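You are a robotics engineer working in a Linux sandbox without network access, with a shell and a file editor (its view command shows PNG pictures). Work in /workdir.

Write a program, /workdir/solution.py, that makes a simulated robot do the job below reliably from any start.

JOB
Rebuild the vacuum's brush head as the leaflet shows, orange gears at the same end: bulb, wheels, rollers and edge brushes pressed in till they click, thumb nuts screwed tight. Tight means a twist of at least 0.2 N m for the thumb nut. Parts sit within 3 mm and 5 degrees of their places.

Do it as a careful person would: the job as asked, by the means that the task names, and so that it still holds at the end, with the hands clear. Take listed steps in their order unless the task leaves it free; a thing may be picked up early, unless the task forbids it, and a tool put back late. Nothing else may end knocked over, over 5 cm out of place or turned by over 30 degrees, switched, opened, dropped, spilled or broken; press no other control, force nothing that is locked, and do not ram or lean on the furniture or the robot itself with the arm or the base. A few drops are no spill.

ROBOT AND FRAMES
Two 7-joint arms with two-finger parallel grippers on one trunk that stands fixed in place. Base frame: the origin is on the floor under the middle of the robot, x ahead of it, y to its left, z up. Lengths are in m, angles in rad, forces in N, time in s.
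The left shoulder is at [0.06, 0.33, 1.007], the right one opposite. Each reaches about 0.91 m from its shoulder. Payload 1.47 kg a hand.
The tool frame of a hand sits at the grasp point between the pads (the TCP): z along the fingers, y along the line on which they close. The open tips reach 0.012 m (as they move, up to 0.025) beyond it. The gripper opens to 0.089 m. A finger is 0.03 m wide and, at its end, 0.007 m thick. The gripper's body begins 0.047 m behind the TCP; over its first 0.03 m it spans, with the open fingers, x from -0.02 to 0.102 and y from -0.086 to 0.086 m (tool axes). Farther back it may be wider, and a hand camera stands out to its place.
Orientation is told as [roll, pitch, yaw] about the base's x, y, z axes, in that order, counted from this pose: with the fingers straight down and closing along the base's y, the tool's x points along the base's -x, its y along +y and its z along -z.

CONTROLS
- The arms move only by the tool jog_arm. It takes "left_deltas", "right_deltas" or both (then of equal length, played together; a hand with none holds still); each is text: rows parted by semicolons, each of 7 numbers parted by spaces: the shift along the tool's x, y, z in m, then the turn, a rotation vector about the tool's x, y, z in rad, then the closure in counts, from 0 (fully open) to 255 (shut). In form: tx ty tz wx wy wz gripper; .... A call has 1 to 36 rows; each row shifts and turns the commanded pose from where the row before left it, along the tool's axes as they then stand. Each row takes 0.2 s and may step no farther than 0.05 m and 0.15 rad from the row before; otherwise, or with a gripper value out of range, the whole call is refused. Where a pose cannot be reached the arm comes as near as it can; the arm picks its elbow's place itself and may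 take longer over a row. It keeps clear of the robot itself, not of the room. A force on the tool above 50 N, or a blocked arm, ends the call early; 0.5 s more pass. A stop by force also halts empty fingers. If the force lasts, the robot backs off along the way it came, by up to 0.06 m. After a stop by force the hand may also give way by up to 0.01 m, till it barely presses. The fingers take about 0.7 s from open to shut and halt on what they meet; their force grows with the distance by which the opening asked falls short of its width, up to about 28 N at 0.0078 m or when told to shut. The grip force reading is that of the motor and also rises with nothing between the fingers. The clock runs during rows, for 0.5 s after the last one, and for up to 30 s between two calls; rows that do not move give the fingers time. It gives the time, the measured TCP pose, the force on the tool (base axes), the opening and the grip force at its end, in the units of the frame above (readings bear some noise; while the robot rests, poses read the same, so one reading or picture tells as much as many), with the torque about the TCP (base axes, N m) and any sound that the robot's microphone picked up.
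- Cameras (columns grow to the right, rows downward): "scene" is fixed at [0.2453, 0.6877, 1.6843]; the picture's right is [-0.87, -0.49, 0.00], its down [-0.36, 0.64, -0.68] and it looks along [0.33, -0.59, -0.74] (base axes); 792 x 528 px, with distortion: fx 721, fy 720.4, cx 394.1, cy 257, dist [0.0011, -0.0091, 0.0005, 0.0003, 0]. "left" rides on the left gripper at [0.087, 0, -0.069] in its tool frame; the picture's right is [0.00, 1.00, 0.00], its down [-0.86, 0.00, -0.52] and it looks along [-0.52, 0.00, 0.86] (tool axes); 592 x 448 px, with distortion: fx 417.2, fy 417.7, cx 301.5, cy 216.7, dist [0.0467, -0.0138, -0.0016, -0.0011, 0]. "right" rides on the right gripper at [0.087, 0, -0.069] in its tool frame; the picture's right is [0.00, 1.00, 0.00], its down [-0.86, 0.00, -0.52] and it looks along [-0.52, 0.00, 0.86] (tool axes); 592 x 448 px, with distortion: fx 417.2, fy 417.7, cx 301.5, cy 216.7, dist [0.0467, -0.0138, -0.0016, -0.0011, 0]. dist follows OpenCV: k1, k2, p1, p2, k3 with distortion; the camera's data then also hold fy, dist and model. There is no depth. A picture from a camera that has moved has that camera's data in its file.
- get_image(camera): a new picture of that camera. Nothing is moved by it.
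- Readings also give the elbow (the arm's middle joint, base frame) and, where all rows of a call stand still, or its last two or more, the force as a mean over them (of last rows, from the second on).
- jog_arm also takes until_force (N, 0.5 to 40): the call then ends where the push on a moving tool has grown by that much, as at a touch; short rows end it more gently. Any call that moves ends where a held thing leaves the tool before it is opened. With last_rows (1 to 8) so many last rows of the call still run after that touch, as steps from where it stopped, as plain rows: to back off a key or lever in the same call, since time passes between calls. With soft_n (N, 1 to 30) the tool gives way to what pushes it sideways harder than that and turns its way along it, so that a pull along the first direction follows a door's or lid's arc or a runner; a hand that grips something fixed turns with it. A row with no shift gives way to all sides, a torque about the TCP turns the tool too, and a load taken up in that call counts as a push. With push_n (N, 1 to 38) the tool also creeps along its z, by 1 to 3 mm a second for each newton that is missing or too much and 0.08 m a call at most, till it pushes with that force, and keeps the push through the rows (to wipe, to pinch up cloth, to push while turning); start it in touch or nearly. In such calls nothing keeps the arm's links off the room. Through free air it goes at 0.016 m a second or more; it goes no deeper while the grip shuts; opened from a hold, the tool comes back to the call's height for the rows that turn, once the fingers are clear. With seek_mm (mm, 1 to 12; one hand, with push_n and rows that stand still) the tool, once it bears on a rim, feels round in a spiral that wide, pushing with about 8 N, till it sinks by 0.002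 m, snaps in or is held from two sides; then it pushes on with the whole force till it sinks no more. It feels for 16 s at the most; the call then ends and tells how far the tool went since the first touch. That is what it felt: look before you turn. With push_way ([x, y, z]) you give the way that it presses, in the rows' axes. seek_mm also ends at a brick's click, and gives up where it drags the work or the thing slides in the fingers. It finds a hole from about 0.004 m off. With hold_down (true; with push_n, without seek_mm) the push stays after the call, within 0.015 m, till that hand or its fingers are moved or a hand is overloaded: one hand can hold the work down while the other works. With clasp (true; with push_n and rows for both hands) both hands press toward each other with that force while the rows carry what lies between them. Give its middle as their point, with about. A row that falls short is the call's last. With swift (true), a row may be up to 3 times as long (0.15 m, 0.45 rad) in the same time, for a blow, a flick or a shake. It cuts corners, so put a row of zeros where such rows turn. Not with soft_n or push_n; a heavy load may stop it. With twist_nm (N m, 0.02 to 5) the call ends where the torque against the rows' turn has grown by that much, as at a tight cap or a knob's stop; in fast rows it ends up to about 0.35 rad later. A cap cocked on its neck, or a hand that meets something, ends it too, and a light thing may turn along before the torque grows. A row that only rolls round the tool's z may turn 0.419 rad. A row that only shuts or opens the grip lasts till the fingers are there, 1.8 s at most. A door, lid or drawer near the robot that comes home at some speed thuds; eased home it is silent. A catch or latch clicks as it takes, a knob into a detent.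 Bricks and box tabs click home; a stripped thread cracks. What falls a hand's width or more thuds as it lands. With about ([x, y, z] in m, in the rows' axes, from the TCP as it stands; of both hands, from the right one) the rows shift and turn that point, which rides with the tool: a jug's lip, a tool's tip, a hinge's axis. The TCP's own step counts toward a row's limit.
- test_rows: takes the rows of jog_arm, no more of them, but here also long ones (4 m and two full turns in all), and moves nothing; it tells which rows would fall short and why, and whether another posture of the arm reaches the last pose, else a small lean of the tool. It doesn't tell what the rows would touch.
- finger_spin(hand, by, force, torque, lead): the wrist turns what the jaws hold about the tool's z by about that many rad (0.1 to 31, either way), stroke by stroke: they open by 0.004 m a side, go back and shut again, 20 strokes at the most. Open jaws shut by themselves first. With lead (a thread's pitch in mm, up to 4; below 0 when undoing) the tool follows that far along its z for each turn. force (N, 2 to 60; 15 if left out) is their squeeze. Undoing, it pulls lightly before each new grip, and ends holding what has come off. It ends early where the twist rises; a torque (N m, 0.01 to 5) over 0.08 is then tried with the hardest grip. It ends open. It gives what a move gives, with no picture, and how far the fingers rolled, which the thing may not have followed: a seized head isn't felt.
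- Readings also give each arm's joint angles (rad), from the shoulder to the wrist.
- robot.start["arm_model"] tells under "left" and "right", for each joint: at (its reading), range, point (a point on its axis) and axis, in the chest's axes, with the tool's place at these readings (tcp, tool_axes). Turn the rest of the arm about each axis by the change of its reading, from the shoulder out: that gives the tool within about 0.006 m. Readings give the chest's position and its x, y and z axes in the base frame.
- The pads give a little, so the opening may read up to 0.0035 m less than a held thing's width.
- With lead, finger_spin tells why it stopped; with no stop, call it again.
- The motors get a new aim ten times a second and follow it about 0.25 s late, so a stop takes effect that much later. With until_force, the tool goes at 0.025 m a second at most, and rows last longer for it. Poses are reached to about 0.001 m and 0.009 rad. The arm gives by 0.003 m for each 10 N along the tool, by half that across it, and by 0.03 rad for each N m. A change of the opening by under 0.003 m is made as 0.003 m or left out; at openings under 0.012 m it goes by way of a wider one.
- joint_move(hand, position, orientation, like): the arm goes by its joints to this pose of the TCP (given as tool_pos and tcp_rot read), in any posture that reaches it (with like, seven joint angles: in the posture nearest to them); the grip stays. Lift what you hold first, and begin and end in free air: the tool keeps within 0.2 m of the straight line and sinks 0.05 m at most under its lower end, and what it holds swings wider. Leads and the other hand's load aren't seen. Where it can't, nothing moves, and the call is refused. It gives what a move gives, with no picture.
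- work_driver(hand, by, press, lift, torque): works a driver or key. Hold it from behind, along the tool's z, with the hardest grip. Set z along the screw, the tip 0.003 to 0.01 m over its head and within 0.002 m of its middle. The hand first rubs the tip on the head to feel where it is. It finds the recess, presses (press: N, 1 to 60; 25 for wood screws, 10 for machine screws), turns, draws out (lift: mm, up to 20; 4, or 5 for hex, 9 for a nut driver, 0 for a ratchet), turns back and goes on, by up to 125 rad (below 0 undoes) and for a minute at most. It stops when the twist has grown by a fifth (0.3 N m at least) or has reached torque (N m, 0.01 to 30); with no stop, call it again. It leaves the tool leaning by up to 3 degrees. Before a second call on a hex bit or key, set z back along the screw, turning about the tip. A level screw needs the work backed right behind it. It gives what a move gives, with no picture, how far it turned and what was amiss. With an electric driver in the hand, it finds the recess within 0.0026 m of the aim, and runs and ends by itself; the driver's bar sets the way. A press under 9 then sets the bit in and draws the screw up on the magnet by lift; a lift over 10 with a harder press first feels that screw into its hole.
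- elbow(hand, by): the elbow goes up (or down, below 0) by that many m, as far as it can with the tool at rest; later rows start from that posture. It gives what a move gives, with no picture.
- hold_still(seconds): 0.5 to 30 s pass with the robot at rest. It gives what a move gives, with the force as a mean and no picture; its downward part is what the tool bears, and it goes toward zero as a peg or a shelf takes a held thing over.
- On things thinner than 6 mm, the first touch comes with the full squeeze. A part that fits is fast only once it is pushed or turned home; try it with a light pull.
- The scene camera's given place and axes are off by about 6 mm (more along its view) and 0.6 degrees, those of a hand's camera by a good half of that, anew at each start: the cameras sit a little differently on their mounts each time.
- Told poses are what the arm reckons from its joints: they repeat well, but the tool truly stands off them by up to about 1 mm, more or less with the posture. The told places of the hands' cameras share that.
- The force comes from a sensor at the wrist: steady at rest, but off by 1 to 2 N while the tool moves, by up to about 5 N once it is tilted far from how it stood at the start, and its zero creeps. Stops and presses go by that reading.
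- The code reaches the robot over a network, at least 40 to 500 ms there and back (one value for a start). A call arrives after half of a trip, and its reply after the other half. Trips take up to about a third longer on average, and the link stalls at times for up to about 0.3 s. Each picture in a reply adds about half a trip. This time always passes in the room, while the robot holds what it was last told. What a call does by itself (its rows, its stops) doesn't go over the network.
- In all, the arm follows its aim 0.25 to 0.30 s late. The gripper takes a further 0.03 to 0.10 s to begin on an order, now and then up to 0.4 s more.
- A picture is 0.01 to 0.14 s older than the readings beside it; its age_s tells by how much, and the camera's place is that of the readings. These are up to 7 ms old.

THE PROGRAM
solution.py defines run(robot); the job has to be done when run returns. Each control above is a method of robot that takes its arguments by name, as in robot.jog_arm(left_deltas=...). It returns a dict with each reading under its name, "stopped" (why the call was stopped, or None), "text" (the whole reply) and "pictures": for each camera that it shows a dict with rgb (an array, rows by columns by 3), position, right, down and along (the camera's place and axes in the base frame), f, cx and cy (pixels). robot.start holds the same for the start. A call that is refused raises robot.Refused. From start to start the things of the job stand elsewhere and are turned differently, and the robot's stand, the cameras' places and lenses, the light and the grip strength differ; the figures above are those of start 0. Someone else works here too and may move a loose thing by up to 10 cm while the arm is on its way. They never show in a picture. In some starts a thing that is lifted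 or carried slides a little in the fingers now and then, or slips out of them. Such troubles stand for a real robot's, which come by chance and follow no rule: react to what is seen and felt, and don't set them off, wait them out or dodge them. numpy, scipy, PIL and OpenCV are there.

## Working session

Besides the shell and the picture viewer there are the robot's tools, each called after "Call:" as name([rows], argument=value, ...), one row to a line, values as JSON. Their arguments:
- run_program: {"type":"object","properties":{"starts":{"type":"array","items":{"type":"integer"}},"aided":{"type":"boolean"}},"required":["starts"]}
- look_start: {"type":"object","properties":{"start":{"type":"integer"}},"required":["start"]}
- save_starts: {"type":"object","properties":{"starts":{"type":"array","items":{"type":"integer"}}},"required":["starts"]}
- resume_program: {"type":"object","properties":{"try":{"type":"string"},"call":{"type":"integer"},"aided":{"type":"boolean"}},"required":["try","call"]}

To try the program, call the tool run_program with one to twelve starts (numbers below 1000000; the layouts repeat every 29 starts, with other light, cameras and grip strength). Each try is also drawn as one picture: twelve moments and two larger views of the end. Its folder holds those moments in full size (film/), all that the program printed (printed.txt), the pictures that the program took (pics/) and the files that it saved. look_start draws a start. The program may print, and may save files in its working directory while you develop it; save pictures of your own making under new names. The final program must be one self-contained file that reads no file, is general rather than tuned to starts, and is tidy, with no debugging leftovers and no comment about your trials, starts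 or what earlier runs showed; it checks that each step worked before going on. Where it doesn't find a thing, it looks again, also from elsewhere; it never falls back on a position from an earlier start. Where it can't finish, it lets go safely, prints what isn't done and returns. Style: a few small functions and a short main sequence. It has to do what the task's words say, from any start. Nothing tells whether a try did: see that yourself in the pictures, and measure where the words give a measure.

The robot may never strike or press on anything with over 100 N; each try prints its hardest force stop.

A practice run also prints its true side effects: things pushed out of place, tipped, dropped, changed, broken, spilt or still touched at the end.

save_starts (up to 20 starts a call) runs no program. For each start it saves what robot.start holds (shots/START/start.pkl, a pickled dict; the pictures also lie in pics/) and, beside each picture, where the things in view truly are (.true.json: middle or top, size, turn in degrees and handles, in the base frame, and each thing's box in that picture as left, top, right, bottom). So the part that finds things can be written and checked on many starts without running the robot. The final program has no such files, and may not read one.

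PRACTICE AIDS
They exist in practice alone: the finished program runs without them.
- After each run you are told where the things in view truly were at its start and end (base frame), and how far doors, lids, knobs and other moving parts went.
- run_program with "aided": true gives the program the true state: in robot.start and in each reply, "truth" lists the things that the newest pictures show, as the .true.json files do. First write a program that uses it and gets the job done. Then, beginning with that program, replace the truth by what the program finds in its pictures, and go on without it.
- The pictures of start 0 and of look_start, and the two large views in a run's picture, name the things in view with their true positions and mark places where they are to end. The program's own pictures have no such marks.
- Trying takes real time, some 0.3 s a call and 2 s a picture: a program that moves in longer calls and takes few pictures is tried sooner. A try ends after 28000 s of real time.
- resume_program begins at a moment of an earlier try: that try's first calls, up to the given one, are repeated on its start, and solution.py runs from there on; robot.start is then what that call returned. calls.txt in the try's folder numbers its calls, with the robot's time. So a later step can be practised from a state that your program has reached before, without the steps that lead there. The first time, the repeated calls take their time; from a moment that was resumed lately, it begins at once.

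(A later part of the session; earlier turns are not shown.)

```bash
cd /workdir; cat src/c_view.py
```

```text
# ---------------------------------------------------------------- pictures and model fitting

MOUNT = np.array([[0, -0.856, -0.517, 0.0867],       # a hand's camera in its tool frame
                  [1, 0, 0, 0],
                  [0, -0.517, 0.856, -0.0692],
                  [0, 0, 0, 1.0]])


def tip_reach(opening):
    """How far the finger tips stand beyond the TCP."""
    return np.interp(opening, [0, 0.02, 0.04, 0.06, 0.075, 0.089], [0.025, 0.0249, 0.0237, 0.0209, 0.0173, 0.012])


@functools.cache
def hand_shape(opening_mm, grown=0):
    """The fingers, the gripper with its camera and the wrist, in the tool frame."""
    inner, tip = opening_mm / 2 - grown, tip_reach(opening_mm * MM) / MM + grown
    sections = [(10, 7, 0, 3), (13, 7, 3, 6), (15.5, 7, 6, 38), (12, 14, 9.5, 38), (16, 17, 38, 80), (9, 30, 50, 58), (9, 50, 58, 80)]
    fingers = mirrored(lambda s: [solid for wide, thick, start, end in sections for solid in
                                  box(wide + grown, (s * inner, s * (inner + thick + 2 * grown)), (tip - end, tip - start))])
    body = box((-20, 50), max(60, inner + 42), (-77, -47)) + box((50, 102), 50, (-95, -47)) + rod(Z, (-250, -77), 48)
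    return Shape(fingers) if grown else Shape(fingers + body, pitch=3)


class View:
    """A picture with its camera's lens and pose, and the hand that is in the way."""

    def __init__(self, picture, mount, tool, opening):
        self.focal = np.array([picture["f"], picture.get("fy", picture["f"])])
        self.centre = np.array([picture["cx"], picture["cy"]])
        self.dist = np.array(picture.get("dist", np.zeros(5)), float)
        self.mount, self.tool, self.fingers = mount, tool, hand_shape(round(opening / MM), grown=1)
        tones = np.log(cv2.GaussianBlur(picture["rgb"].astype(np.float32), (0, 0), 0.8) + 12)
        grey = tones.mean(2, keepdims=True)
        self.tones = np.dstack([grey, cv2.GaussianBlur(tones - grey, (0, 0), 0.7) * 1.3])
        dx, dy = (cv2.Sobel(self.tones, cv2.CV_32F, *order, scale=1 / 8) for order in ((1, 0), (0, 1)))
        strength = (dx * dx + dy * dy).sum(2, keepdims=True) + 0.04 ** 2
        self.grain = np.dstack([(dx * dx - dy * dy).sum(2), 2 * (dx * dy).sum(2)]) / strength
        self.hues, self.gates = (tones - tones[..., 1:2])[..., ::2], {}

    def gate(self, thing):
        """Where the picture has a thing's colour, or is right next to it (0 to 1)."""
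        if thing.name not in self.gates:
            hue = np.float32(HUES[thing.name])
            off = np.linalg.norm(self.hues - hue, axis=2) / (0.13 + 0.2 * np.linalg.norm(hue))
            fringe = 2 + int((0.004 if thing.name == "edge brush" else 0.001) / self.pixel_size(thing.pose[:3, 3]))
            self.gates[thing.name] = cv2.dilate((2 - off).clip(0, 1), np.ones((2 * fringe + 1,) * 2))
        return self.gates[thing.name]

    @property
    def camera(self):
        return self.tool @ self.mount.local

    def pixels(self, points):
        x, y, z = carry(inv(self.camera), points).T
        x, y = (np.array([x, y]) / np.maximum(z, 1e-3)).clip(-1.2, 1.2)
        (k1, k2, p1, p2, k3), r = self.dist, x * x + y * y
        radial = 1 + r * (k1 + r * (k2 + r * k3))
        return self.centre + self.focal * np.c_[x * radial + 2 * p1 * x * y + p2 * (r + 2 * x * x),
                                                y * radial + 2 * p2 * x * y + p1 * (r + 2 * y * y)]

    def pixel_size(self, point):
        return np.linalg.norm(point - self.camera[:3, 3], axis=-1) / self.focal[0]

    def outline(self, thing, scene, spacing=3, framed=True):
        """Points so many pixels apart on what is in sight of a thing's outline (in its own frame), with their normals in the picture."""
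        pose = thing.pose
        lines = thing.shape.outline((inv(pose) @ self.camera)[:3, 3])
        lines = lines[np.arange(0, len(lines), max(spacing * self.pixel_size(pose[:3, 3]) / thing.shape.pitch, 1)).astype(int)]
        points = carry(pose, lines[:, :3])
        pixels = self.pixels(points)
        way = self.pixels(carry(pose, lines[:, :3] + lines[:, 3:] * MM)) - pixels
        keep = np.linalg.norm(way, axis=1) * self.pixel_size(points) > 0.3 * MM
        screens = [(other.shape, other.pose) for other in scene]
        if framed:
            keep &= ((pixels > 4) & (pixels < np.array(self.tones.shape[1::-1]) - 5)).all(1)
            screens.append((self.fingers, self.tool))
        for shape, place in screens:
            back = inv(place)
            keep[keep] = ~shape.hides(carry(back, points[keep]), (back @ self.camera)[:3, 3])
        return lines[keep, :3], unit(way[keep, ::-1] * [1, -1])

    def blot_out(self, things):
        """Disregard the edges that these things account for."""
        clear = np.ones(self.grain.shape[:2], np.uint8)
        for _, thing, points, _ in traces([self], things, things):
            for pixel in np.rint(self.pixels(carry(thing.pose, points))).astype(int).tolist():
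                cv2.circle(clear, pixel, 3, 0, -1)
        self.grain *= clear[..., None]

    def edge_field(self, things, grid, cell):
        """For eight directions, how much the picture shows an edge of these things' colours at each point of a grid."""
        gate = np.max([self.gate(thing) for thing in things], axis=0)[..., None]
        grain = cv2.GaussianBlur(self.grain * gate, (0, 0), max(0.5 * cell / self.pixel_size(grid.mean((0, 1, 2))), 0.5))
        grain = np.array([sample(grain, self.pixels(layer.reshape(-1, 3)).reshape(*layer.shape[:2], 2)) for layer in grid])
        return np.array([np.rint(grain @ np.float32([40 * np.cos(way), 40 * np.sin(way)])) for way in np.arange(8) * np.pi / 4], np.int16)

    def nearest_edges(self, thing, pixels, normals, reach):
        """The offset to the likeliest edge along each normal, and how clear that edge is (0 to 1)."""
        offsets = np.arange(-reach - 0.5, reach + 0.6, 0.5)

        def tones(out, aside):
            return sample(self.tones, (pixels + aside * normals[:, ::-1] * [1, -1])[:, None] + (offsets + out)[:, None] * normals[:, None])

        contrast = np.linalg.norm(sum(tones(0.7, aside) - tones(-0.7, aside) for aside in (-1.5, 0, 1.5)), axis=2) / 4.2
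        before, middle, after = contrast[:, :-2], contrast[:, 1:-1], contrast[:, 2:]
        clear = (middle >= before) * (middle > after) * middle ** 2 / (middle ** 2 + 0.05 ** 2)
        clear *= sample(self.gate(thing), pixels[:, None] + offsets[1:-1, None] * normals[:, None])
        best = np.arange(len(pixels)), (clear * np.exp(-(offsets[1:-1] / reach) ** 2)).argmax(1)
        bend = np.maximum(2 * middle - before - after, 1e-9)[best]
        return offsets[1:-1][best[1]] + (0.25 * (after - before)[best] / bend).clip(-0.5, 0.5), clear[best]


def sample(image, pixels):
    return cv2.remap(image, pixels.astype(np.float32), None, cv2.INTER_LINEAR)


def doubled(normals):
    """Directions at twice the angle, so that opposite ones are alike; a view's grain is told in this way."""
    return np.c_[normals[:, 0] ** 2 - normals[:, 1] ** 2, 2 * normals[:, 0] * normals[:, 1]]


def traces(views, shown, scene, **options):
    found = [(view, thing, *view.outline(thing, scene, **options)) for view in views for thing in shown]
    return [trace for trace in found if len(trace[2])]


def support(view, shown, scene, strict=True):
    """How well a picture's edges bear out the outlines of these things: near 0 by chance, 1 at best.

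    If strict, the direction in which they do so least counts most, so that one long edge is not enough.
    """
    found, sought = np.zeros((2, 2)), 2.5 * np.eye(2)
    for _, thing, points, normals in traces([view], shown, scene):
        pixels = view.pixels(carry(thing.pose, points))[None]
        votes = (sample(view.grain, pixels)[0] * doubled(normals)).sum(1) * sample(view.gate(thing), pixels)[0]
        found, sought = found + normals.T * votes @ normals, sought + normals.T @ normals
    return np.sort(np.linalg.eigvals(np.linalg.solve(sought, found)).real) @ [0.7, 0.3] if strict else found.trace() / sought.trace()


def fit(views, shown, scene, free, reaches=(4, 3, 2.5, 2, 2)):
    """Move the free frames till the shown things' outlines lie on the pictures' edges.

    free tells for each frame how far it may be off (in mm and degrees, along the axes of what it rides on).
    """
    stiffness = np.concatenate([np.array(slack) * np.repeat([MM, np.pi / 180], 3) + 1e-6 for slack in free.values()]) ** -2
    moved, outlines = np.zeros(len(stiffness)), traces(views, shown, scene)
    for reach in reaches:
        normal_matrix, pull = np.diag(stiffness), -stiffness * moved
        for view, thing, points, normals in outlines:
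            points, camera = carry(thing.pose, points), view.camera
            offsets, clear = view.nearest_edges(thing, view.pixels(points), normals, reach)
            local = carry(inv(camera), points)
            push = np.c_[normals, -(normals * local[:, :2]).sum(1) / local[:, 2]] * view.focal[0] / local[:, 2:] @ camera[:3, :3].T
            slopes = []
            for frame in free:
                sign, axes, pose = (-1, view.tool, camera) if frame is view.mount else (thing.rides_on(frame), frame.ground, frame.pose)
                slopes += [sign * push @ axes[:3, :3], sign * np.cross(points - pose[:3, 3], push) @ axes[:3, :3]]
            slopes, weights = np.hstack(slopes), 0.3 * clear / (1 + (offsets / (0.35 * reach)) ** 2) ** 2
            normal_matrix += slopes.T @ (slopes * weights[:, None])
            pull += slopes.T @ (weights * offsets)
        step = np.linalg.solve(normal_matrix, pull)
        moved += step
        for frame, part in zip(free, step.reshape(-1, 6)):
            frame.local = nudge(frame.local, part)


def search(views, frame, shown, poses, reach, cell, count, allowed=None):
    """The likeliest poses of a frame: each of these is slid through a grid of cells, by up to reach along the base's axes."""
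    origin, start, outlines = poses[0][:3, 3], frame.local, []
    radius = max(np.linalg.norm((thing.pose - frame.pose)[:3, 3]) + thing.shape.radius for thing in shown)
    for pose in poses:
        frame.put(pose, frame.base)
        found = traces(views, shown, shown, spacing=radius / 11 / views[0].pixel_size(origin), framed=max(reach) < 0.03)
        outlines.append(np.vstack([np.zeros((0, 5))] + [
            np.c_[np.full(len(points), views.index(view)), np.rint(np.arctan2(*normals.T[::-1]) * 8 / np.pi) % 8,
                  np.rint((carry(thing.pose, points) - origin) / cell)[:, ::-1]] for view, thing, points, normals in found]).astype(int))
    frame.local, slide = start, np.ceil(np.array(reach[::-1]) / cell).astype(int)
    low, high = (pick(np.vstack(outlines)[:, 2:], axis=0, initial=0) for pick in (np.min, np.max))

    def cells(first, last):
        return origin + cell * (np.indices(last - first + 1).transpose(1, 2, 3, 0) + first)[..., ::-1]

    fields = [view.edge_field(shown, cells(low - slide, high + slide), cell) for view in views]
    places, (deep, wide, long), barred, peaks = cells(-slide, slide), 2 * slide + 1, -5000, []
    blank = np.zeros((deep, wide, long), np.int16)
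    if allowed:
        blank[~allowed(places.reshape(-1, 3)).reshape(blank.shape)] = barred
    for pose, outline in zip(poses, outlines):
        score = blank.copy()
        if allowed:
            score[places[:, 0, 0, 2] + (outline[:, 2].min(initial=0) + 1) * cell < TABLE] = barred
        for view, way, k, j, i in (outline - [0, 0, *low]).tolist():
            score += fields[view][way, k:k + deep, j:j + wide, i:i + long]
        for _ in range(3):
            peak = np.unravel_index(score.argmax(), score.shape)
            peaks.append((score[peak] / (len(outline) + 10), shift(*places[peak] - origin) @ pose))
            score[tuple(slice(max(index - 2, 0), index + 3) for index in peak)] = barred
    return varied(*map(np.array, zip(*peaks)), count, 1.5 * cell, radius)


def varied(scores, poses, count, least, radius):
    """So many well-scoring poses that are not much alike, and rather not all in one place."""
    chosen = []
    while len(chosen) < count and scores.max() > -1000:
        chosen.append(poses[scores.argmax()])
        distances = np.linalg.norm((poses - chosen[-1])[:, :3, 3], axis=1)
        angles = np.linalg.norm((poses - chosen[-1])[:, :3, :3], axis=(1, 2)) / 2 ** 0.5
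        scores = np.where(distances + 0.5 * radius * angles < least, -np.inf, scores * np.where(distances < radius, 0.88, 1))
    return chosen


def swept(pose, sweep, step):
    """A pose turned about the vertical by up to sweep either way, in steps."""
    return [nudge(pose, np.eye(6)[5] * angle) for angle in np.linspace(-sweep, sweep, 2 * int(sweep / step + 0.99) + 1)]


def glide(view, thing, shown, span, sweep, cell, count):
    """The likeliest poses of a thing that may have slid on the level by span, and turned by sweep."""
    return search([view], thing, shown, swept(thing.pose, sweep, 1.5 * cell / thing.shape.radius), (span, span, 0), cell, count)
```

```bash
cd /workdir; cat src/d_arm.py
```

```text
# ---------------------------------------------------------------- arms

HOVER = TABLE + 0.145        # at this height of the TCP, a held part clears everything on the table


def hand_pose(point, yaw, lean=(0, 0)):
    """A hand turned by yaw (at pi its camera is on the far side), then leant by a level rotation vector."""
    return shift(*point) @ turn(*lean) @ turn(z=yaw) @ DOWN


def lean_of(pose):
    axis = np.cross([0, 0, -1.0], pose[:3, 2])
    return unit(axis)[:2] * np.arctan2(np.linalg.norm(axis), -pose[2, 2])


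class Arm(Frame):
    """One arm with its gripper and camera; as a frame, it is the measured tool pose."""

    def __init__(self, robot, side):
        super().__init__()
        self.robot, self.side, self.sign = robot, side, 1 if side == "left" else -1
        model, chest = robot.start["arm_model"][side], np.array(robot.start["chest position"])
        self.zero, self.limits = np.array(model["at"]), np.array(model["range"])
        self.pivots, self.axes = np.array(model["point"]) + chest, unit(np.array(model["axis"], float))
        self.zero_tool = shift(*(chest + model["tcp"])) @ turn(*Rotation.from_matrix(np.array(model["tool_axes"]).T).as_rotvec())
        self.shoulder = chest + [0.06, self.sign * 0.33, 0]
        self.mount = Frame(local=MOUNT)
        self.home = hand_pose([0.42, self.sign * 0.42, TABLE + 0.23], np.pi)
        self.closure = self.clicks = 0
        self.note(robot.start)
        self.aim = self.pose

    def note(self, reply):
        self.reply = reply
        self.clicks += "snap" in reply.get("heard", "")
        self.local = shift(*self.read("tool_pos")) @ turn(*Rotation.from_euler("xyz", self.read("tcp_rot")).as_rotvec()) @ DOWN

    def read(self, name):
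        return self.reply[f"{self.side}_{name}"]

    def holds(self, width):
        return max(width - 0.005, 0.001) < self.read("gripper_width") < width + 0.004

    def bearing(self, pose):
        return np.arctan2(*(pose[:3, 3] - self.shoulder)[1::-1])

    def heading(self, pose):
        """The hand's yaw, counted so that the wrist's stop is never crossed between two headings."""
        yaw = yaw_of(turn(*-lean_of(pose)) @ pose @ DOWN)
        return self.bearing(pose) + (yaw - self.bearing(pose)) % (2 * np.pi)

    def posture(self, pose):
        """The joint angles for a pose with the elbow up, or None where it is not within easy reach."""
        bearing = self.bearing(pose)
        angles = np.array([-self.sign * bearing, 0.6, 0, 1.5, 0, 0.9, self.sign * (self.heading(pose) - bearing - np.pi)])
        for _ in range(20):
            link, axes, pivots = np.eye(4), [], []
            for axis, pivot, angle in zip(self.axes, self.pivots, angles - self.zero):
                axes.append(link[:3, :3] @ axis)
                pivots.append(carry(link, pivot))
                link = link @ shift(*pivot) @ turn(*axis * angle) @ shift(*-pivot)
            tool = link @ self.zero_tool
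            miss = np.r_[(pose - tool)[:3, 3], steps(pose @ inv(tool))[3:], -angles[2]]
            if np.abs(miss).max() < 1e-3:
                within = (angles > self.limits[:, 0] + 0.1).all() and (angles < self.limits[:, 1] - 0.1).all()
                return angles if within and angles[3] > 0.62 and abs(angles[6]) < 2.8 else None
            slopes = np.vstack([np.cross(axes, tool[:3, 3] - pivots).T, np.transpose(axes), np.eye(7)[2]])
            step = np.linalg.solve(slopes.T @ slopes + 1e-4 * np.eye(7), slopes.T @ miss)
            angles += step / max(1, 2 * np.abs(step).max())
        return None

    def reaches(self, *poses):
        return all(self.posture(pose) is not None for pose in poses)

    def settle(self, pose):
        """Go through free air to a pose, taking the elbow-up posture."""
        try:
            self.note(self.robot.joint_move(hand=self.side, position=pose[:3, 3].tolist(), like=self.posture(pose).tolist(),
                                            orientation=Rotation.from_matrix((pose @ DOWN)[:3, :3]).as_euler("xyz").tolist()))
            self.aim = self.pose if self.reply["stopped"] else pose
        except self.robot.Refused:
            self.move(pose)

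    def between(self, start, goal, pace):
        a, b = (np.r_[pose[:3, 3], self.heading(pose), lean_of(pose)] for pose in (start, goal))
        size = max(np.linalg.norm((b - a)[:3]) / pace, (abs(b[3] - a[3]) + np.linalg.norm((b - a)[4:])) / 0.14)
        return [hand_pose(c[:3], c[3], c[4:]) for c in np.linspace(a, b, int(size + 1.999))[1:]]

    def jog(self, path, **options):
        rows = ";".join(" ".join(f"{x:.6f}" for x in steps(inv(a) @ b)) + f" {self.closure}" for a, b in zip(path, path[1:]))
        self.note(self.robot.jog_arm(**{f"{self.side}_deltas": rows}, **options))
        self.aim = self.pose
        return not self.reply["stopped"] and not any("out of reach" in key for key in self.reply)

    def move(self, *goals, pace=0.045, opening=None, **options):
        """Go through these poses; tells whether the last one was reached without a stop."""
        if opening is not None:
            self.closure = round(255 * np.clip(1 - opening / 0.089, 0, 1))
        path = [self.aim]
        for goal in goals:
            path += self.between(path[-1], goal, pace)
        path += path * (len(path) == 1)
        if not all(self.jog(path[first:first + 37], **options) for first in range(0, len(path) - 1, 36)):
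            return False
        if (apart(path[-1], self.pose) < [0.002, 0.02]).all():      # so small a miss is mostly chance
            self.aim = nudge(path[-1], 0.35 * np.r_[(self.pose - path[-1])[:3, 3], steps(self.pose @ inv(path[-1]))[3:]])
        return True

    def push(self, newtons, *path, **options):
        """Bear down with that force, on the way through these poses and for a moment at the last."""
        path = [self.pose, *path]
        self.jog(path + path[-1:] * 4, push_n=newtons, push_way=(self.pose[:3, :3].T @ [0, 0, -1]).tolist(), **options)

    def ease(self):
        """Take the strain out of the arm after a push."""
        self.push(2, soft_n=1)

    def rise(self, by, pace=0.045):
        return self.move(raised(self.pose, by), pace=pace)

    def travel(self, goal, opening=None):
        """Go up, across and down to a pose; gently, if something is held."""
        path = [raised(pose, max(HOVER - pose[2, 3], 0)) for pose in (self.pose, goal)]
        free = self.move(*path, goal, opening=opening, pace=0.03 if self.closure == 255 else 0.045)
        if free and apart(self.pose, goal)[0] > 0.003:
            self.move(goal)
        if apart(self.pose, goal)[0] > 0.01:
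            raise Trouble(f"the {self.side} arm was stopped on its way: {self.reply['stopped']}")

    def park(self):
        """Go aside; what is held stays over the table."""
        home = shift(x=0.18 * (self.closure == 255)) @ self.home
        if apart(self.aim, home)[0] > 0.01:
            if self.pose[2, 2] < -0.4:
                self.travel(home)
            if abs(self.read("joint angles")[2]) > 0.25 or self.pose[2, 2] > -0.9:
                self.settle(home)

    def look(self):
        picture = self.robot.get_image(camera=self.side)["pictures"][self.side]
        return View(picture, self.mount, self.pose, self.read("gripper_width"))
```

```bash
cd /workdir; cat src/e_bench.py; cat src/f_drag.py
```

```text
# ---------------------------------------------------------------- finding things

def levelled(pose):
    """A pose set flat on the table."""
    return shift(*pose[:2, 3], TABLE) @ turn(z=yaw_of(pose))


def ground_of(frame):
    """The shell, tray or loose thing that a frame rides on."""
    while frame.base.base is not None:
        frame = frame.base
    return frame


def viewpoint(target, distance, yaw, lean=(0, 0)):
    """The hand pose from which the camera has the target in the free part of its picture."""
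    pose = hand_pose([0, 0, 0], yaw, lean)
    return shift(*target - carry(pose @ MOUNT, unit(np.array([0, -0.1, 1])) * distance)) @ pose


def attitudes(part, step):
    """The ways, about a step apart, in which a part may lean or lie, save those in which it would stand tall.

    The plate is too wide to turn over as it falls.
    """
    alike, kept = part.alike[:, :3, :3], []
    for roll, pitch in itertools.product(np.arange(0, 2 * np.pi, step), np.linspace(-np.pi / 2, np.pi / 2, 2 * int(np.pi / 2 / step) + 3)):
        pose = turn(y=pitch) @ turn(x=roll)
        up = pose[2, :3]
        possible = np.ptp(part.shape.skin @ up) < 0.095 and (up[2] > 0 or part.name != "sole plate")
        if possible and all((alike @ up @ other[2, :3]).max() < np.cos(0.7 * step) for other in kept):
            kept.append(pose)
    return kept


class Bench:
    """The arms, and what is known of the things on the table."""

    def __init__(self, robot):
        self.arms = Arm(robot, "left"), Arm(robot, "right")
        self.table = Frame(local=shift(z=TABLE))
        self.shell = Thing("shell", SHELL, self.table)
        self.trays = Thing("drive tray", DRIVE_TRAY, self.table), Thing("sole tray", SOLE_TRAY, self.table)
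        self.parts = parts_in_order(self.shell, *self.trays)
        self.plate = next(part for part in self.parts if part.name == "sole plate")
        self.known, self.edge = [], None

    def fixtures(self, thing):
        """A thing with the parts that are held fast on it."""
        fast = [part for part in self.parts if not part.loose and thing in (part.base, part.base.base) and part is not thing]
        return [thing] + [each for part in fast for each in self.fixtures(part)]

    def others(self, thing):
        return [other for other in self.known if not other.rides_on(thing)]

    def free_arms(self):
        return [arm for arm in self.arms if not any(part.base is arm for part in self.parts)]

    def take_turn(self, arm):
        """Get the other arm out of the way of this one."""
        for other in self.arms:
            if other is not arm:
                other.park()

    def floor_at(self, part):
        """What a loose part would lie on where it is, and how far above that one's origin."""
        floors = [(tray, 0.0123 if part is self.plate else 0.004) for tray in self.trays] + [(self.shell, 0.0042), (self.plate, 0.003)]
        return [(self.table, 0), *[(base, height) for base, height in floors if base is not part and base in self.known
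                                   and (np.abs(inv(base.pose) @ part.pose)[:2, 3] < base.shape.high[:2]).all()]][-1]

    def bed(self, thing, eye):
        """Move a loose part along the line of sight from that pose, till it lies on what is under it."""
        for _ in range(3 * thing.loose):
            base, height = self.floor_at(thing)
            sight = (thing.pose - eye)[:3, 3]
            over = carry(inv(base.pose) @ thing.pose, thing.shape.skin)[:, 2].min() - height
            thing.put(shift(*sight * -over / sight[2]) @ thing.pose, base)

    def vacant(self, points):
        """Which of the points lie outside all known parts."""
        free = np.ones(len(points), bool)
        for part in set(self.parts) & set(self.known):
            local = carry(inv(part.pose), points)
            near = part.shape.near(local, 0.003)
            free[near] &= part.shape.distance(local[near]) > 0.003
        return free

    def has_room(self, thing):
        """Whether a part, where it is thought to be, stays out of the other parts."""
        parts = [other for other in self.others(thing) if other in self.parts and not thing.rides_on(other)]
        return thing not in self.parts or (gap(thing.shape, thing.pose, parts, -0.004) > -0.004 and all(
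            other.shape.distance(carry(inv(other.pose), [thing.pose[:3, 3]])) > 0.003 for other in parts))

    def match(self, view, thing, starts, span, sweep):
        """Put a thing where it best fits a picture, near one of these poses; tell the support."""
        shown, results = self.fixtures(thing), [(0, thing.pose, thing.base)]
        scene, cell = list({*self.known, *shown}), np.clip(min(span, thing.shape.radius) / 25, 0.0015, 0.006)
        for start in starts:
            thing.put(start, thing.base)
            self.bed(thing, raised(start, 1))
            count = 3 if span < 0.03 else 5 if cell > 0.003 else 12
            for pose in [thing.pose] * (span < 0.03) + glide(view, thing, shown, span, sweep, cell, count):
                thing.put(pose, thing.base)
                self.bed(thing, view.camera)
                if span > 0.03 and self.has_room(thing):
                    thing.put(glide(view, thing, shown, 1.4 * cell, min(sweep, 0.06), 0.0015, 1)[0], thing.base)
                if self.has_room(thing):
                    fit([view], shown, scene, {thing: (3, 3, 0.4, 0.5, 0.5, 2) if thing in self.parts else (3, 3, 1, 0.15, 0.15, 2)})
                    results.append((support(view, shown, scene), thing.pose, thing.base))
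        score, pose, base = best(results)
        thing.put(pose, base)
        return score

    def sees(self, view, thing, starts, span, sweep, least):
        """Whether a thing is matched with that much support; if not, its pose stays as it was."""
        before = thing.pose, thing.base
        if self.match(view, thing, starts, span, sweep) > least:
            thing.put(min((thing.pose @ same for same in thing.turns), key=lambda pose: apart(pose, before[0])[1]), thing.base)
            return True
        thing.put(*before)
        return False

    def spot(self, view, thing, point, span):
        """Search a picture round a point for a thing, lying or standing in any turn."""
        rests = [shift(*point[:2], TABLE) @ rest for rest in thing.rests]
        return self.sees(view, thing, rests, span, 0 if thing.name == "thumb nut" else np.pi, thing.sure)

    def overview(self, arm, y):
        self.take_turn(arm)
        arm.travel(hand_pose([0.62, y, TABLE + 0.43], np.pi, (0, -0.58)), opening=0.089)
        return arm.look()

    def find(self, thing, views=()):
        """Search the whole table for a thing: in the given overviews, then in new ones."""
        last = thing.pose[1, 3]
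        stands = sorted([(arm, arm.sign * y) for arm in self.free_arms() for y in (0.05, 0.25, 0.45)], key=lambda stand: abs(stand[1] - last))
        for view in itertools.chain(views, (self.overview(*stand) for stand in stands)):
            if self.spot(view, thing, (0.68, view.camera[1, 3]), 0.25):
                self.known = [other for other in self.known if other not in self.fixtures(thing)] + self.fixtures(thing)
                return
        raise Trouble(f"the {thing.name} is nowhere to be seen")

    def follow(self, view, thing):
        """Correct the pose of the shell or a tray from a picture that should show it; tell whether it did."""
        return (self.sees(view, thing, [levelled(thing.pose)], 0.012, 0.06, 0.8 * thing.sure)
                or self.spot(view, thing, thing.pose[:2, 3], 0.13))

    def confirm(self, view, part, strict):
        """Whether a picture shows a part about where it is thought to be; if so, its pose is corrected."""
        start, results = part.pose, []
        for pose in [start] + glide(view, part, [part], 0.012, 0.03, 0.0015, 3):
            part.put(pose, part.base)
            fit([view], [part], self.known, {part: (2, 2, 0.4, 0.5, 0.5, 2)})
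            results.append((support(view, [part], self.known, strict) - 25 * apart(part.pose, start)[0], part.pose))
        score, pose = best(results)
        part.put(pose if score > 0.27 else start, part.base)
        return score > 0.27

    def locate(self, view, part):
        """Correct a resting part's pose from a picture that should show it."""
        ground, before = ground_of(part), part.pose
        if ground is not part:
            self.follow(view, ground)
        if self.spot(view, part, part.pose[:2, 3], 0.015) if part.loose else self.confirm(view, part, strict=False):
            return
        if ground is not part:
            self.find(ground)
        if apart(part.pose, before)[0] < 0.01:
            self.lose(part)
            raise Trouble(f"the {part.name} is not where it was")

    def lose(self, part):
        part.put(part.pose, self.table)
        part.loose = False
        self.known.remove(part)

    def check_hold(self, view, part):
        """See whether a held part has slid down in the fingers, and allow for that."""
        start, results = part.pose, []
        for sink in np.arange(-0.004, 0.0125, 0.002):
            part.put(raised(start, -sink), part.base)
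            fit([view], [part], self.known, {part: (0.5, 0.5, 2, 0.5, 2, 0.5)})
            results.append((support(view, [part], self.known, strict=False), (part.pose - start)[2, 3]))
        score, rise = max(results)
        part.put(raised(start, rise * (abs(rise) > 0.0035 and score > 0.08)), part.base)

    def try_pose(self, views, part, pose):
        """Fit a lost part to some views, beginning at that pose; gives the support and the fitted pose."""
        scene = self.known + [part]
        part.put(pose, self.table)
        for _ in range(2):
            fit(views, [part], scene, {part: (3, 3, 3, 6, 6, 6)})
        floor, height = self.floor_at(part)
        sunk = floor.pose[2, 3] + height - part.points[:, 2].min()
        score = np.mean(np.sort([support(view, [part], scene) for view in views])[-2:])
        return score * (sunk < 0.005) * self.has_room(part), raised(part.pose, sunk * (sunk > -0.002))

    def close_in(self, views, part, pose, cell):
        """The likeliest pose of a part within a cell or so of this one, in place and in turn."""
        near = [nudge(pose, 0.8 * cell / part.shape.radius * np.r_[0, 0, 0, way]) for way in itertools.product((0, -1, 1), repeat=3)]
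        return search(views, part, [part], near, [1.3 * cell] * 3, cell / 2, 1)[0]

    def rummage(self, views, part, point, span):
        """Search some views round a point for a part that may lie anyhow; gives the best support and pose."""
        cell = np.clip(part.shape.radius / 9, 0.003, 0.012)
        step, results = 2 * cell / part.shape.radius, [(0, shift(*point))]
        for view in views:
            view.blot_out(self.known)
        poses = [pose for attitude in attitudes(part, step) for pose in swept(shift(*point) @ attitude, np.pi, step)[1:]]
        for pose in search(views, part, [part], poses, (span, span, min(span, 0.036)), cell, 16, self.vacant):
            for scale in 0.5 ** np.arange(1 + (cell > 0.005)):
                pose = self.close_in(views, part, pose, scale * cell)
            results.append(self.try_pose(views, part, pose))
        pose = best(results)[1]
        return best(results + [self.try_pose(views, part, pose @ at(x, yaw=yaw)) for x in (-11, -6, 0, 6, 11) for yaw in (0, 180)])

    def hunt(self, part):
        """Search for a lost part: first round where it was, then all over the table; at last a poorer likeness will do."""
        last = part.pose[:2, 3].clip([self.edge + 0.06, -0.55], [0.78, 0.55])
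        grid = itertools.product((self.edge + 0.09, 0.78), np.linspace(-0.55, 0.55, 6))
        points = [(*point, TABLE + 0.038) for point in sorted([last, *grid], key=lambda point: np.linalg.norm(point - last))]

        @functools.cache
        def look(point, distance, span):
            views = list(self.circle(self.arms[int(point[1] < 0)], point, distance))
            return self.rummage(views, part, point, span) if views else (0, None)

        for least, point in itertools.product((0.36, 0.24), points):
            score, pose = look(point, 0.3, 0.12)
            if score > 0.8 * least:
                score, pose = look(tuple(pose[:3, 3]), 0.16 + part.shape.radius, 0.012)
                if score > least:
                    part.put(max(pose @ part.alike, key=lambda pose: pose[2, 2] - abs(pose[2, 1])), self.table)
                    part.put(part.pose, self.floor_at(part)[0])
                    return self.known.append(part)
        raise Trouble(f"the {part.name} is nowhere to be seen")

    def front_edge(self, view):
        """Where the table ends towards the robot: the first sharp, straight change of tone in front of the trays."""
        x, y, _ = view.camera[:3, 3]
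        xs = np.arange(min(tray.pose[0, 3] for tray in self.trays) - 0.17, x - 0.25, -0.002)
        strips = [view.pixels([(x, y + aside, TABLE) for aside in np.linspace(-0.15, 0.15, 31)]) for x in xs]
        tones = sample(view.tones, np.array(strips))
        change = np.median(np.linalg.norm(tones[3:] - tones[:-3], axis=2), axis=1)
        return xs[(change > 0.6 * change.max()).argmax() + 2]

    def survey(self):
        """Find everything, and learn how the cameras sit."""
        for arm in self.arms:
            arm.settle(arm.home)
        left, right = [[self.overview(arm, arm.sign * y) for y in (0.33, 0.05)] for arm in self.arms]
        self.find(self.shell, [left[1], right[1]])
        for arm in self.arms[::-1]:
            if not self.calibrate(arm):
                self.find(self.shell)
                self.calibrate(arm)
        self.find(self.trays[0], left + right)
        self.find(self.trays[1], right + left)
        for part in self.parts:
            if part.loose:
                self.find(part, right)
        self.edge = np.mean([self.front_edge(view) for view in (left[1], right[1])])

    def circle(self, arm, point, distance, swings=(0, -1.3, 1.3), leans=(0, 0, 0)):
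        """Views of a point from several sides: the hand is turned by each swing, and leant outward at least that much."""
        self.take_turn(arm)
        bearing = arm.bearing(shift(*point))
        for swing, least in zip(swings, leans):
            poses = [viewpoint(point, distance, bearing + np.pi + swing, lean * np.array([np.sin(bearing), -np.cos(bearing)]))
                     for lean in np.arange(least, 1, 0.1)]
            for pose in itertools.islice(filter(arm.reaches, poses), 1):
                arm.travel(pose, opening=0.089)
                yield arm.look()

    def calibrate(self, arm):
        """Learn how the camera sits on the hand, from looks at the shell with the hand turned and leant."""
        shell = self.shell
        views = list(self.circle(arm, carry(shell.pose, [0, 0, 0.02]), 0.25, (-1.7, -0.85, 0, 0.85, 1.7), (0, 0.4, 0, 0.4, 0)))

        def matched(view):
            return self.match(view, shell, [levelled(shell.pose)], 0.018, 0.06)

        def merit(mount):
            arm.mount.local = mount
            return matched(views[1]) + matched(views[3])

        arm.mount.local = max((MOUNT @ at(z=out) for out in range(-12, 13, 4)), key=merit)
        for _ in range(2):
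            places = [shell.pose[:3, 3] for view in views if matched(view) is not None]
            errors = np.vstack([np.c_[np.eye(3), view.tool[:3, :3]] for view in views] + [np.eye(6)[2]])
            place, offset = np.linalg.lstsq(errors, np.r_[np.concatenate(places), TABLE], rcond=None)[0].reshape(2, 3)
            arm.mount.local = shift(*-offset) @ arm.mount.local
            shell.put(levelled(shift(*place) @ turn(z=yaw_of(shell.pose))), self.table)
            fit(views, [shell], self.known, {shell: (5, 5, 1, 0.1, 0.1, 3), arm.mount: (5, 5, 5, 1, 1, 1)}, (5, 4, 3, 2.5, 2, 2, 2))
        return min(support(view, [shell], self.known) for view in views) > 0.47

    def clearance(self, pose, opening, things):
        """How near a hand in that pose comes to the table or to these things."""
        shape = hand_shape(round(opening / MM))
        height = carry(pose, shape.skin)[:, 2].min() - TABLE
        return height if height < 0 else min(gap(shape, pose, things), height)


# ---------------------------------------------------------------- sliding the shell and the trays within reach

FACING = -np.pi / 2          # the yaw at which the shell and the trays are worked on


def hold_of(grip, flip=0, tilt=0):
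    """The hand's pose in the frame of the part that it grips."""
    closing = (at(yaw=90), turn(), turn(x=np.pi / 2))[grip.axis] @ at(yaw=flip)
    return at(*grip.spot) @ closing @ turn(y=np.radians(tilt)) @ shift(z=grip.tips * MM + tip_reach(grip.width * MM)) @ DOWN


def handles(bench, thing):
    """Grasps on a thing's walls, in its own frame."""
    x, y = np.array([0.1385, 0.0935] if thing is bench.shell else thing.shape.high[:2] - 0.0015)
    tips = 0.03 if thing is bench.shell else 0.0055
    spots = [(s * x, along * y, 90) for s in (-1, 1) for along in (-0.72, -0.3, 0.2, 0.6)]
    spots += [(along * x, s * y, 0) for s in (-1, 1) for along in (-0.7, -0.35, 0, 0.35, 0.7)]
    grasps = [shift(x, y, tips + tip_reach(0)) @ at(yaw=yaw + flip) @ DOWN for x, y, yaw in spots for flip in (0, 180)]
    if bench.plate.base is thing is bench.shell:
        return [bench.plate.local @ hold_of(bench.plate.grips[0], flip) for flip in (0, 180)]
    return [grasp for grasp in grasps if thing.shape.distance(carry(grasp, [[0, 0, tip_reach(0) - 0.001]])) < 0]


def route(start, *goals):
    """Poses on the table in short steps from start through the goals."""
    poses = [start]
    for goal in goals:
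        last = poses[-1]
        way, angle = (goal - last)[:3, 3], wrap(yaw_of(goal) - yaw_of(last))
        count = int(max(np.linalg.norm(way) / 0.03, abs(angle) / 0.25)) + 1
        poses += [nudge(last, np.r_[way, 0, 0, angle] * k / count) for k in range(1, count + 1)]
    return poses


def best_pull(bench, thing, poses):
    """The arm and handle that take a thing farthest along these poses, and how many of them."""
    pulls = []
    for handle in handles(bench, thing):
        room = bench.clearance(thing.pose @ handle, 0.018, [other for other in bench.known if other is not thing])
        if room > 0.001 and bench.clearance(raised(thing.pose @ handle, 0.003), 0.018, [thing]) > 0.003:
            for arm in bench.free_arms():
                count = len(list(itertools.takewhile(lambda pose: arm.reaches(pose @ handle), poses)))
                if count > 1 and arm.reaches(raised(poses[0] @ handle, 0.11), raised(poses[count - 1] @ handle, 0.11)):
                    lever = abs(np.cross(poses[0][:3, :3] @ handle[:3, 3], unit((poses[count - 1] - poses[0])[:3, 3]))[2])
                    effort = lever + np.linalg.norm((poses[0] @ handle)[:3, 3] - arm.shoulder) + 0.02 * abs(arm.posture(poses[0] @ handle)[6])
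                    pulls.append((count - effort, arm, handle, count))
    if not pulls:
        raise Trouble(f"no hand can get hold of the {thing.name}")
    return best(pulls)[1:]


def slide(bench, thing, goal, via=None):
    """Slide the shell or a tray over the table to a pose, holding it by a wall, in as many pulls as it takes."""
    for _ in range(7):
        distance, angle = apart(thing.pose, goal)
        if distance < 0.012 and angle < 0.09:
            return
        start = levelled(thing.pose)
        poses = route(start, *([via(start)] if via else []), goal)
        arm, handle, count = best_pull(bench, thing, poses)
        bench.take_turn(arm)
        arm.travel(raised(start @ handle, 0.11), opening=0.06)
        if not bench.follow(arm.look(), thing):
            bench.find(thing)
        elif apart(thing.pose, start)[0] < 0.025:
            grasp = levelled(thing.pose) @ handle
            arm.move(raised(grasp, 0.06), raised(grasp, 0.035), opening=0.018)
            if arm.move(grasp, until_force=5):
                arm.move(opening=0)
                arm.move(*[pose @ handle for pose in poses[1:count]], pace=0.016)
                thing.put(arm.pose @ inv(handle), bench.table)
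                arm.move(opening=0.018)
            arm.travel(raised(arm.aim, 0.11))
            arm.move(opening=0.06)
            if not bench.follow(arm.look(), thing):
                bench.find(thing)
    raise Trouble(f"the {thing.name} would not slide into place")


def facing(x, y):
    return shift(x, y, TABLE) @ turn(z=FACING)


def bring_trays(bench, room):
    """Slide the trays within reach, and apart to make room for the shell."""
    (drive, sole), plate = bench.trays, bench.plate
    slide(bench, drive, facing(0.63, max(drive.pose[1, 3], 0.365 + room)))
    slide(bench, sole, facing(min(sole.pose[0, 3], 0.735 - plate.local[1, 3] * (plate.base is sole)), min(sole.pose[1, 3], -0.385 - room)))


def bring_shell(bench, inset, y):
    """Slide the shell to the table's front."""
    goal = facing(bench.edge + inset, y)

    def room_to_turn(start):
        if apart(start, goal)[1] < 0.5:
            return start
        return shift(min(start[0, 3], bench.edge + 0.14), np.clip(start[1, 3], -0.04, 0.04), TABLE) @ turn(z=yaw_of(start))

    slide(bench, bench.shell, goal, room_to_turn)
```

```bash
cd /workdir; cat -n src/g_parts.py | sed -n 1,260p
```

```text
     1	
     2	
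     3	# ---------------------------------------------------------------- planning a part's move
     4	
     5	LOOK = 0.075                 # how far over a grasp or a seat the hand stops to look
     6	
     7	SEAT_TILTS = 0, 10, -10, 20, -20, 30, 40, -30, -40
     8	ANY_TILT = sorted(range(-180, 180, 10), key=abs)
     9	
    10	# grasp is the hand's pose in the part's frame, placed the part's in the site's; the openings are to take it and to let it go.
    11	Plan = namedtuple("Plan", "arm grip grasp source site placed openings")
    12	Body = namedtuple("Body", "shape pose")
    13	
    14	
    15	def in_air(site):
    16	    return site.pose[2, 3] > HOVER
    17	
    18	
    19	def hands_at(part, site, hold):
    20	    """For each turn that leaves a part the same, how awkward a hold is at a site, and the hand's pose; the handiest first."""
    21	    hands = [(site.pose @ same @ hold, same) for same in part.alike]
    22	    return sorted([(1.2 * np.linalg.norm(lean_of(hand)) + 2 * abs(hand[2, 1]), hand, same) for hand, same in hands
    23	                   if hand[2, 2] < (0.1 if in_air(site) else -0.4)], key=lambda option: option[0])
    24	
    25	
    26	def best_stance(bench, arm, part, site, hold, width, obstacles=()):
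    27	    """The best way for a hand to hold a part at a site: its merit, the part's turn and the opening."""
    28	    stances, outward = [], (site.pose - ground_of(site).pose)[:3, 3] * [1, 1, 0]
    29	    bodies = [Body(part.shape, site.pose), *obstacles, *bench.others(part)]
    30	    for awkward, hand, same in hands_at(part, site, hold):
    31	        if stances and best(stances)[0] > 0.3 - awkward:
    32	            break
    33	        if in_air(site) and hand[2, 2] > -0.9 and hand[:2, 2] @ [0.5, -arm.sign] < 0.4:       # each hand keeps to its own side
    34	            continue
    35	        for margin in 0.008, 0.004, 0.0025:
    36	            room = bench.clearance(raised(hand, 0.002), width + 2 * margin, bodies)
    37	            if room > 0.001:
    38	                angles = arm.posture(hand)
    39	                if angles is None or not arm.reaches(raised(hand, max(LOOK, HOVER - hand[2, 3]))):
    40	                    break
    41	                cramp = 200 * (0.004 - min(room, margin, 0.004)) - 10 * margin
    42	                strain = 0.05 * abs(angles[6]) + max(0.9 - angles[3], 0) + 3 * max(0.6 - abs(angles[5]), 0)
    43	                stances.append((-awkward - cramp - strain - 1.5 * outward @ hand[:3, 0], same, width + 2 * margin))
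    44	                if room > 0.0039:
    45	                    break
    46	    return best(stances)
    47	
    48	
    49	def holds_between(part, source, site, grips, tilts):
    50	    """The different holds that might serve at both ends of a move, each with the most merit that it can have; the best first."""
    51	    seen, holds = np.zeros((0, 4, 4)), []
    52	    for grip, tilt, flip in itertools.product(grips, tilts, (0, 180)):
    53	        hold = hold_of(grip, flip, tilt)
    54	        if not (np.abs(seen - hold) < 0.001).all((1, 2)).any():
    55	            seen, ends = np.r_[seen, part.alike @ hold], [hands_at(part, end, hold) for end in (source, site)]
    56	            if all(ends):
    57	                holds.append((-0.3 * (part.grips + [grip]).index(grip) - ends[0][0][0] - ends[1][0][0], grip, hold))
    58	    return sorted(holds, key=lambda hold: -hold[0])
    59	
    60	
    61	def plan_move(bench, part, source, sites, grips, tilts, arms, obstacles=()):
    62	    """The best way to take a part from a source to one of the sites, if there is any."""
    63	    chosen = -np.inf, None
    64	    for (most, grip, hold), arm in itertools.product(holds_between(part, source, sites[0], grips, tilts) if sites else [], arms):
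    65	        if chosen[0] > most + 0.1:
    66	            break
    67	        take = best_stance(bench, arm, part, source, hold, grip.width * MM, obstacles)
    68	        for site in sites if take else []:
    69	            give = best_stance(bench, arm, part, site, hold, grip.width * MM)
    70	            if give:
    71	                merit = take[0] + give[0] - 0.3 * (part.grips + [grip]).index(grip)
    72	                plan = Plan(arm, grip, take[1] @ hold, source, site, give[1] @ inv(take[1]), (take[2], give[2]))
    73	                if merit > chosen[0]:
    74	                    if in_air(site) and not relay(bench, part, plan):
    75	                        break
    76	                    chosen = merit + 0.5 * (site is not part.seat), plan
    77	    return chosen[1]
    78	
    79	
    80	def spare_sites(bench, part, attitudes):
    81	    """Free places on the table or a tray, a few for each arm, where a part may be set down in these attitudes."""
    82	    clutter = KDTree(np.vstack([other.points[:, :2] for other in bench.others(part)]))
    83	    ys = [tray.pose[1, 3] for tray in bench.trays]
    84	    grid = np.array(list(itertools.product(np.arange(bench.edge + 0.045, 0.75, 0.01), np.arange(min(ys) - 0.1, max(ys) + 0.1, 0.01))))
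    85	    spots, sites = [], []
    86	    for arm in bench.arms:
    87	        far = np.linalg.norm(grid - arm.shoulder[:2], axis=1)
    88	        merits = np.minimum(clutter.query(grid)[0], 0.06) - 0.05 * far - (far > 0.685)
    89	        for spot in grid[np.argsort(-merits)[:(merits > -0.015).sum()]]:
    90	            probe = Frame(local=shift(*spot, TABLE))
    91	            if bench.floor_at(probe)[0] not in (bench.shell, bench.plate) and all(np.linalg.norm(spot - other) > 0.08 for other, *_ in spots):
    92	                spots.append((spot, *bench.floor_at(probe)))
    93	                if len(spots) % 2 == 0:
    94	                    break
    95	    spots.sort(key=lambda spot: np.linalg.norm(spot[0] - part.pose[:2, 3]))
    96	    for (spot, floor, height), attitude in itertools.product(spots, attitudes):
    97	        pose = shift(*spot, floor.pose[2, 3] + height - carry(attitude, part.shape.skin)[:, 2].min()) @ attitude
    98	        if clutter.query(carry(pose, part.shape.skin)[:, :2])[0].min() > 0.008:
    99	            sites.append(Frame(floor, inv(floor.pose) @ pose, loose=attitude[2, 2] > 0.9))
   100	    return sites
   101	
   102	
   103	def relay(bench, part, first):
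   104	    """How the other hand takes a part that the first one holds out to it, and brings it to its seat."""
   105	    source = Frame(bench.table, first.site.local @ first.placed)
   106	    giver = Body(hand_shape(round(first.grip.width) + 4), source.pose @ first.grasp)
   107	    takers = [arm for arm in bench.arms if arm is not first.arm]
   108	    return plan_move(bench, part, source, [part.seat], part.grips, SEAT_TILTS[:5], takers, [giver])
   109	
   110	
   111	def next_move(bench, part):
   112	    """Take a part to its seat; or else upright to a free place or to the other hand; or else to lie on a free place."""
   113	    source, yaws = Frame(part.base, part.local), [at(yaw=yaw) for yaw in (0, 45, -45, 90, -90, 135, -135, 180)]
   114	    lying = turn(y=-np.pi / 2) if part.pose[2, 2] < -0.7 else turn(z=np.pi - np.arctan2(*part.pose[1::-1, 2])) @ attitude_of(part.pose)
   115	    meetings = [Frame(bench.table, shift(bench.edge + 0.08, 0, 0.2) @ yaw) for yaw in yaws]
   116	
   117	    def onto(attitudes):
   118	        return plan_move(bench, part, source, spare_sites(bench, part, attitudes), part.grips + part.odd_grips, ANY_TILT, bench.arms)
   119	
   120	    return (plan_move(bench, part, source, [part.seat], part.grips, SEAT_TILTS, bench.arms)
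   121	            or (onto([yaw @ stand for yaw in yaws for stand in part.stands]) if part.stands
   122	                else plan_move(bench, part, source, meetings, part.odd_grips, ANY_TILT, bench.arms))
   123	            or onto([yaw @ lying for yaw in yaws[:3]]))
   124	
   125	
   126	# ---------------------------------------------------------------- picking and placing
   127	
   128	def vantage(grasp):
   129	    return raised(backed(grasp, LOOK - 0.025), 0.025)
   130	
   131	
   132	def tease_out(bench, part):
   133	    """Drag a part towards more open floor, with the shut finger tips on top of it."""
   134	    arm, points, others, drags = bench.arms[int(part.pose[1, 3] < 0)], part.points, bench.others(part), []
   135	    clutter = np.vstack([other.points for other in others])
   136	    clutter = KDTree(clutter[clutter[:, 2] > points[:, 2].min() + 0.003, :2])
   137	    top = np.r_[part.pose[:2, 3], points[:, 2].max() + tip_reach(0)]
   138	    for angle, yaw in itertools.product(np.arange(12) * np.pi / 6, np.arange(8) * np.pi / 4):
   139	        way, hand = 0.03 * np.array([np.cos(angle), np.sin(angle), 0]), hand_pose(top, yaw)
   140	        room = sum(clutter.query((points + share * way)[:, :2])[0].clip(0, 0.02).mean() for share in (0.5, 1))
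   141	        drags.append((room + min(bench.clearance(pose, 0, others) for pose in (hand, shift(*way) @ hand)) - 0.1 * way[0], hand, way))
   142	    for _, hand, way in sorted(drags, key=lambda drag: -drag[0]):
   143	        if arm.reaches(raised(hand, LOOK), hand, shift(*way) @ hand):
   144	            bench.take_turn(arm)
   145	            arm.travel(raised(hand, 0.01), opening=0)
   146	            arm.move(raised(hand, -0.025), until_force=3)
   147	            arm.push(4, *arm.between(arm.pose, shift(*way) @ arm.pose, 0.003))
   148	            arm.rise(0.03, pace=0.01)
   149	            break
   150	    bench.lose(part)
   151	
   152	
   153	def approach(bench, part):
   154	    """Plan a part's move and bring the hand over it, till a picture from there shows it where it was expected."""
   155	    for _ in range(5):
   156	        plan, expected = next_move(bench, part), part.pose
   157	        if not plan:
   158	            tease_out(bench, part)
   159	            raise Trouble(f"no hand can grip the {part.name} where it lies")
   160	        bench.take_turn(plan.arm)
   161	        plan.arm.travel(vantage(expected @ plan.grasp), opening=0.06)
   162	        bench.locate(plan.arm.look(), part)
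   163	        if (apart(part.pose, expected) < [0.006, 0.15]).all() and apart(plan.arm.pose, vantage(expected @ plan.grasp))[0] < 0.01:
   164	            return plan
   165	    raise Trouble(f"the {part.name} is never where it was last seen")
   166	
   167	
   168	def take_hold(part, plan):
   169	    """Shut the fingers on a part; tell whether they have it."""
   170	    arm, grasp, ideal = plan.arm, part.pose @ plan.grasp, inv(plan.grasp)
   171	    arm.move(backed(grasp, 0.035), opening=plan.openings[0])
   172	    if arm.move(grasp, until_force=5) or apart(arm.pose, grasp)[0] < 0.003:
   173	        arm.move(opening=0)
   174	        if arm.holds(plan.grip.width * MM):
   175	            part.plan, part.base, part.local = plan, arm, shift(*(inv(arm.pose) @ part.pose - ideal)[:3, 3] * [1, 0, 1]) @ ideal
   176	            return True
   177	        arm.move(opening=plan.openings[0])
   178	    arm.move(backed(arm.pose, 0.035), pace=0.006)
   179	    return False
   180	
   181	
   182	def pick(bench, part):
   183	    if not take_hold(part, approach(bench, part)):
   184	        bench.lose(part)
   185	        raise Trouble(f"the fingers did not get hold of the {part.name}")
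   186	    part.base.rise(0.025, pace=0.006)
   187	    feel(part)
   188	
   189	
   190	def feel(part):
   191	    if not part.base.holds(part.plan.grip.width * MM):
   192	        raise Trouble(f"the {part.name} slipped out of the fingers")
   193	
   194	
   195	def held_pose(part, lift=0):
   196	    """Where the hand has to be for the part in it to be that far over its site."""
   197	    return raised(part.plan.site.pose @ part.plan.placed @ inv(part.local), lift)
   198	
   199	
   200	def height_of(part):
   201	    return (part.pose - part.plan.site.pose)[2, 3]
   202	
   203	
   204	def hand_over(bench, part):
   205	    """Hold a part out upright, for the other hand to take it from above."""
   206	    first, giver = part.plan, part.base
   207	    second = relay(bench, part, first)
   208	    if not second:
   209	        return lay_aside(bench, part)
   210	    bench.take_turn(giver)
   211	    giver.rise(max(HOVER + 0.05 - giver.pose[2, 3], 0), pace=0.03)
   212	    giver.settle(second.source.pose @ first.grasp)
   213	    feel(part)
   214	    second.arm.travel(vantage(part.pose @ second.grasp), opening=0.06)
   215	    views = [giver.look(), second.arm.look()]
   216	    feel(part)
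   217	    part.put(bench.close_in(views, part, bench.close_in(views, part, part.pose, 0.006), 0.003), giver)
   218	    fit(views, [part], [part, Body(hand_shape(round(first.grip.width)), giver.pose)], {part: (2, 2, 2, 3, 3, 3)})
   219	    if not take_hold(part, second):
   220	        raise Trouble(f"the other hand did not get hold of the {part.name}")
   221	    giver.move(opening=first.openings[1])
   222	    giver.move(backed(giver.aim, 0.06), pace=0.01)
   223	
   224	
   225	def line_up(bench, part):
   226	    """Bring a held part just over its site, by sight."""
   227	    arm, site, ground = part.base, part.plan.site, ground_of(part.plan.site)
   228	
   229	    def look():
   230	        feel(part)
   231	        view = arm.look()
   232	        bench.check_hold(view, part)
   233	        return view
   234	
   235	    for _ in range(4):
   236	        over = held_pose(part, LOOK)
   237	        if not arm.reaches(over):
   238	            raise Trouble(f"the place for the {part.name} is out of reach")
   239	        bench.take_turn(arm)
   240	        arm.travel(over)
   241	        view = look()
   242	        if ground is not site and not bench.follow(view, ground):
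   243	            bench.find(ground)
   244	        elif apart(over, held_pose(part, LOOK))[0] < 0.015:
   245	            break
   246	    entry = next(lift for lift in np.arange(0, 1, 0.002) if gap(part.shape, raised(site.pose, lift), bench.others(part), 0.003) > 0.003)
   247	    arm.move(held_pose(part, entry + 0.004), until_force=6)
   248	    if ground is not site:
   249	        fit([look()], bench.fixtures(ground), bench.known, {ground: (1, 1, 0.3, 0.1, 0.1, 0.4)})
   250	    arm.move(held_pose(part, entry), until_force=6)
   251	
   252	
   253	def lower(part):
   254	    """Lower a held part straight down till it bears; tell how far over its site it stays."""
   255	    part.base.move(raised(part.base.aim, -height_of(part) - 0.005), pace=0.002, until_force=4)
   256	    feel(part)
   257	    return height_of(part)
   258	
   259	
   260	def rub(part, reach):
```

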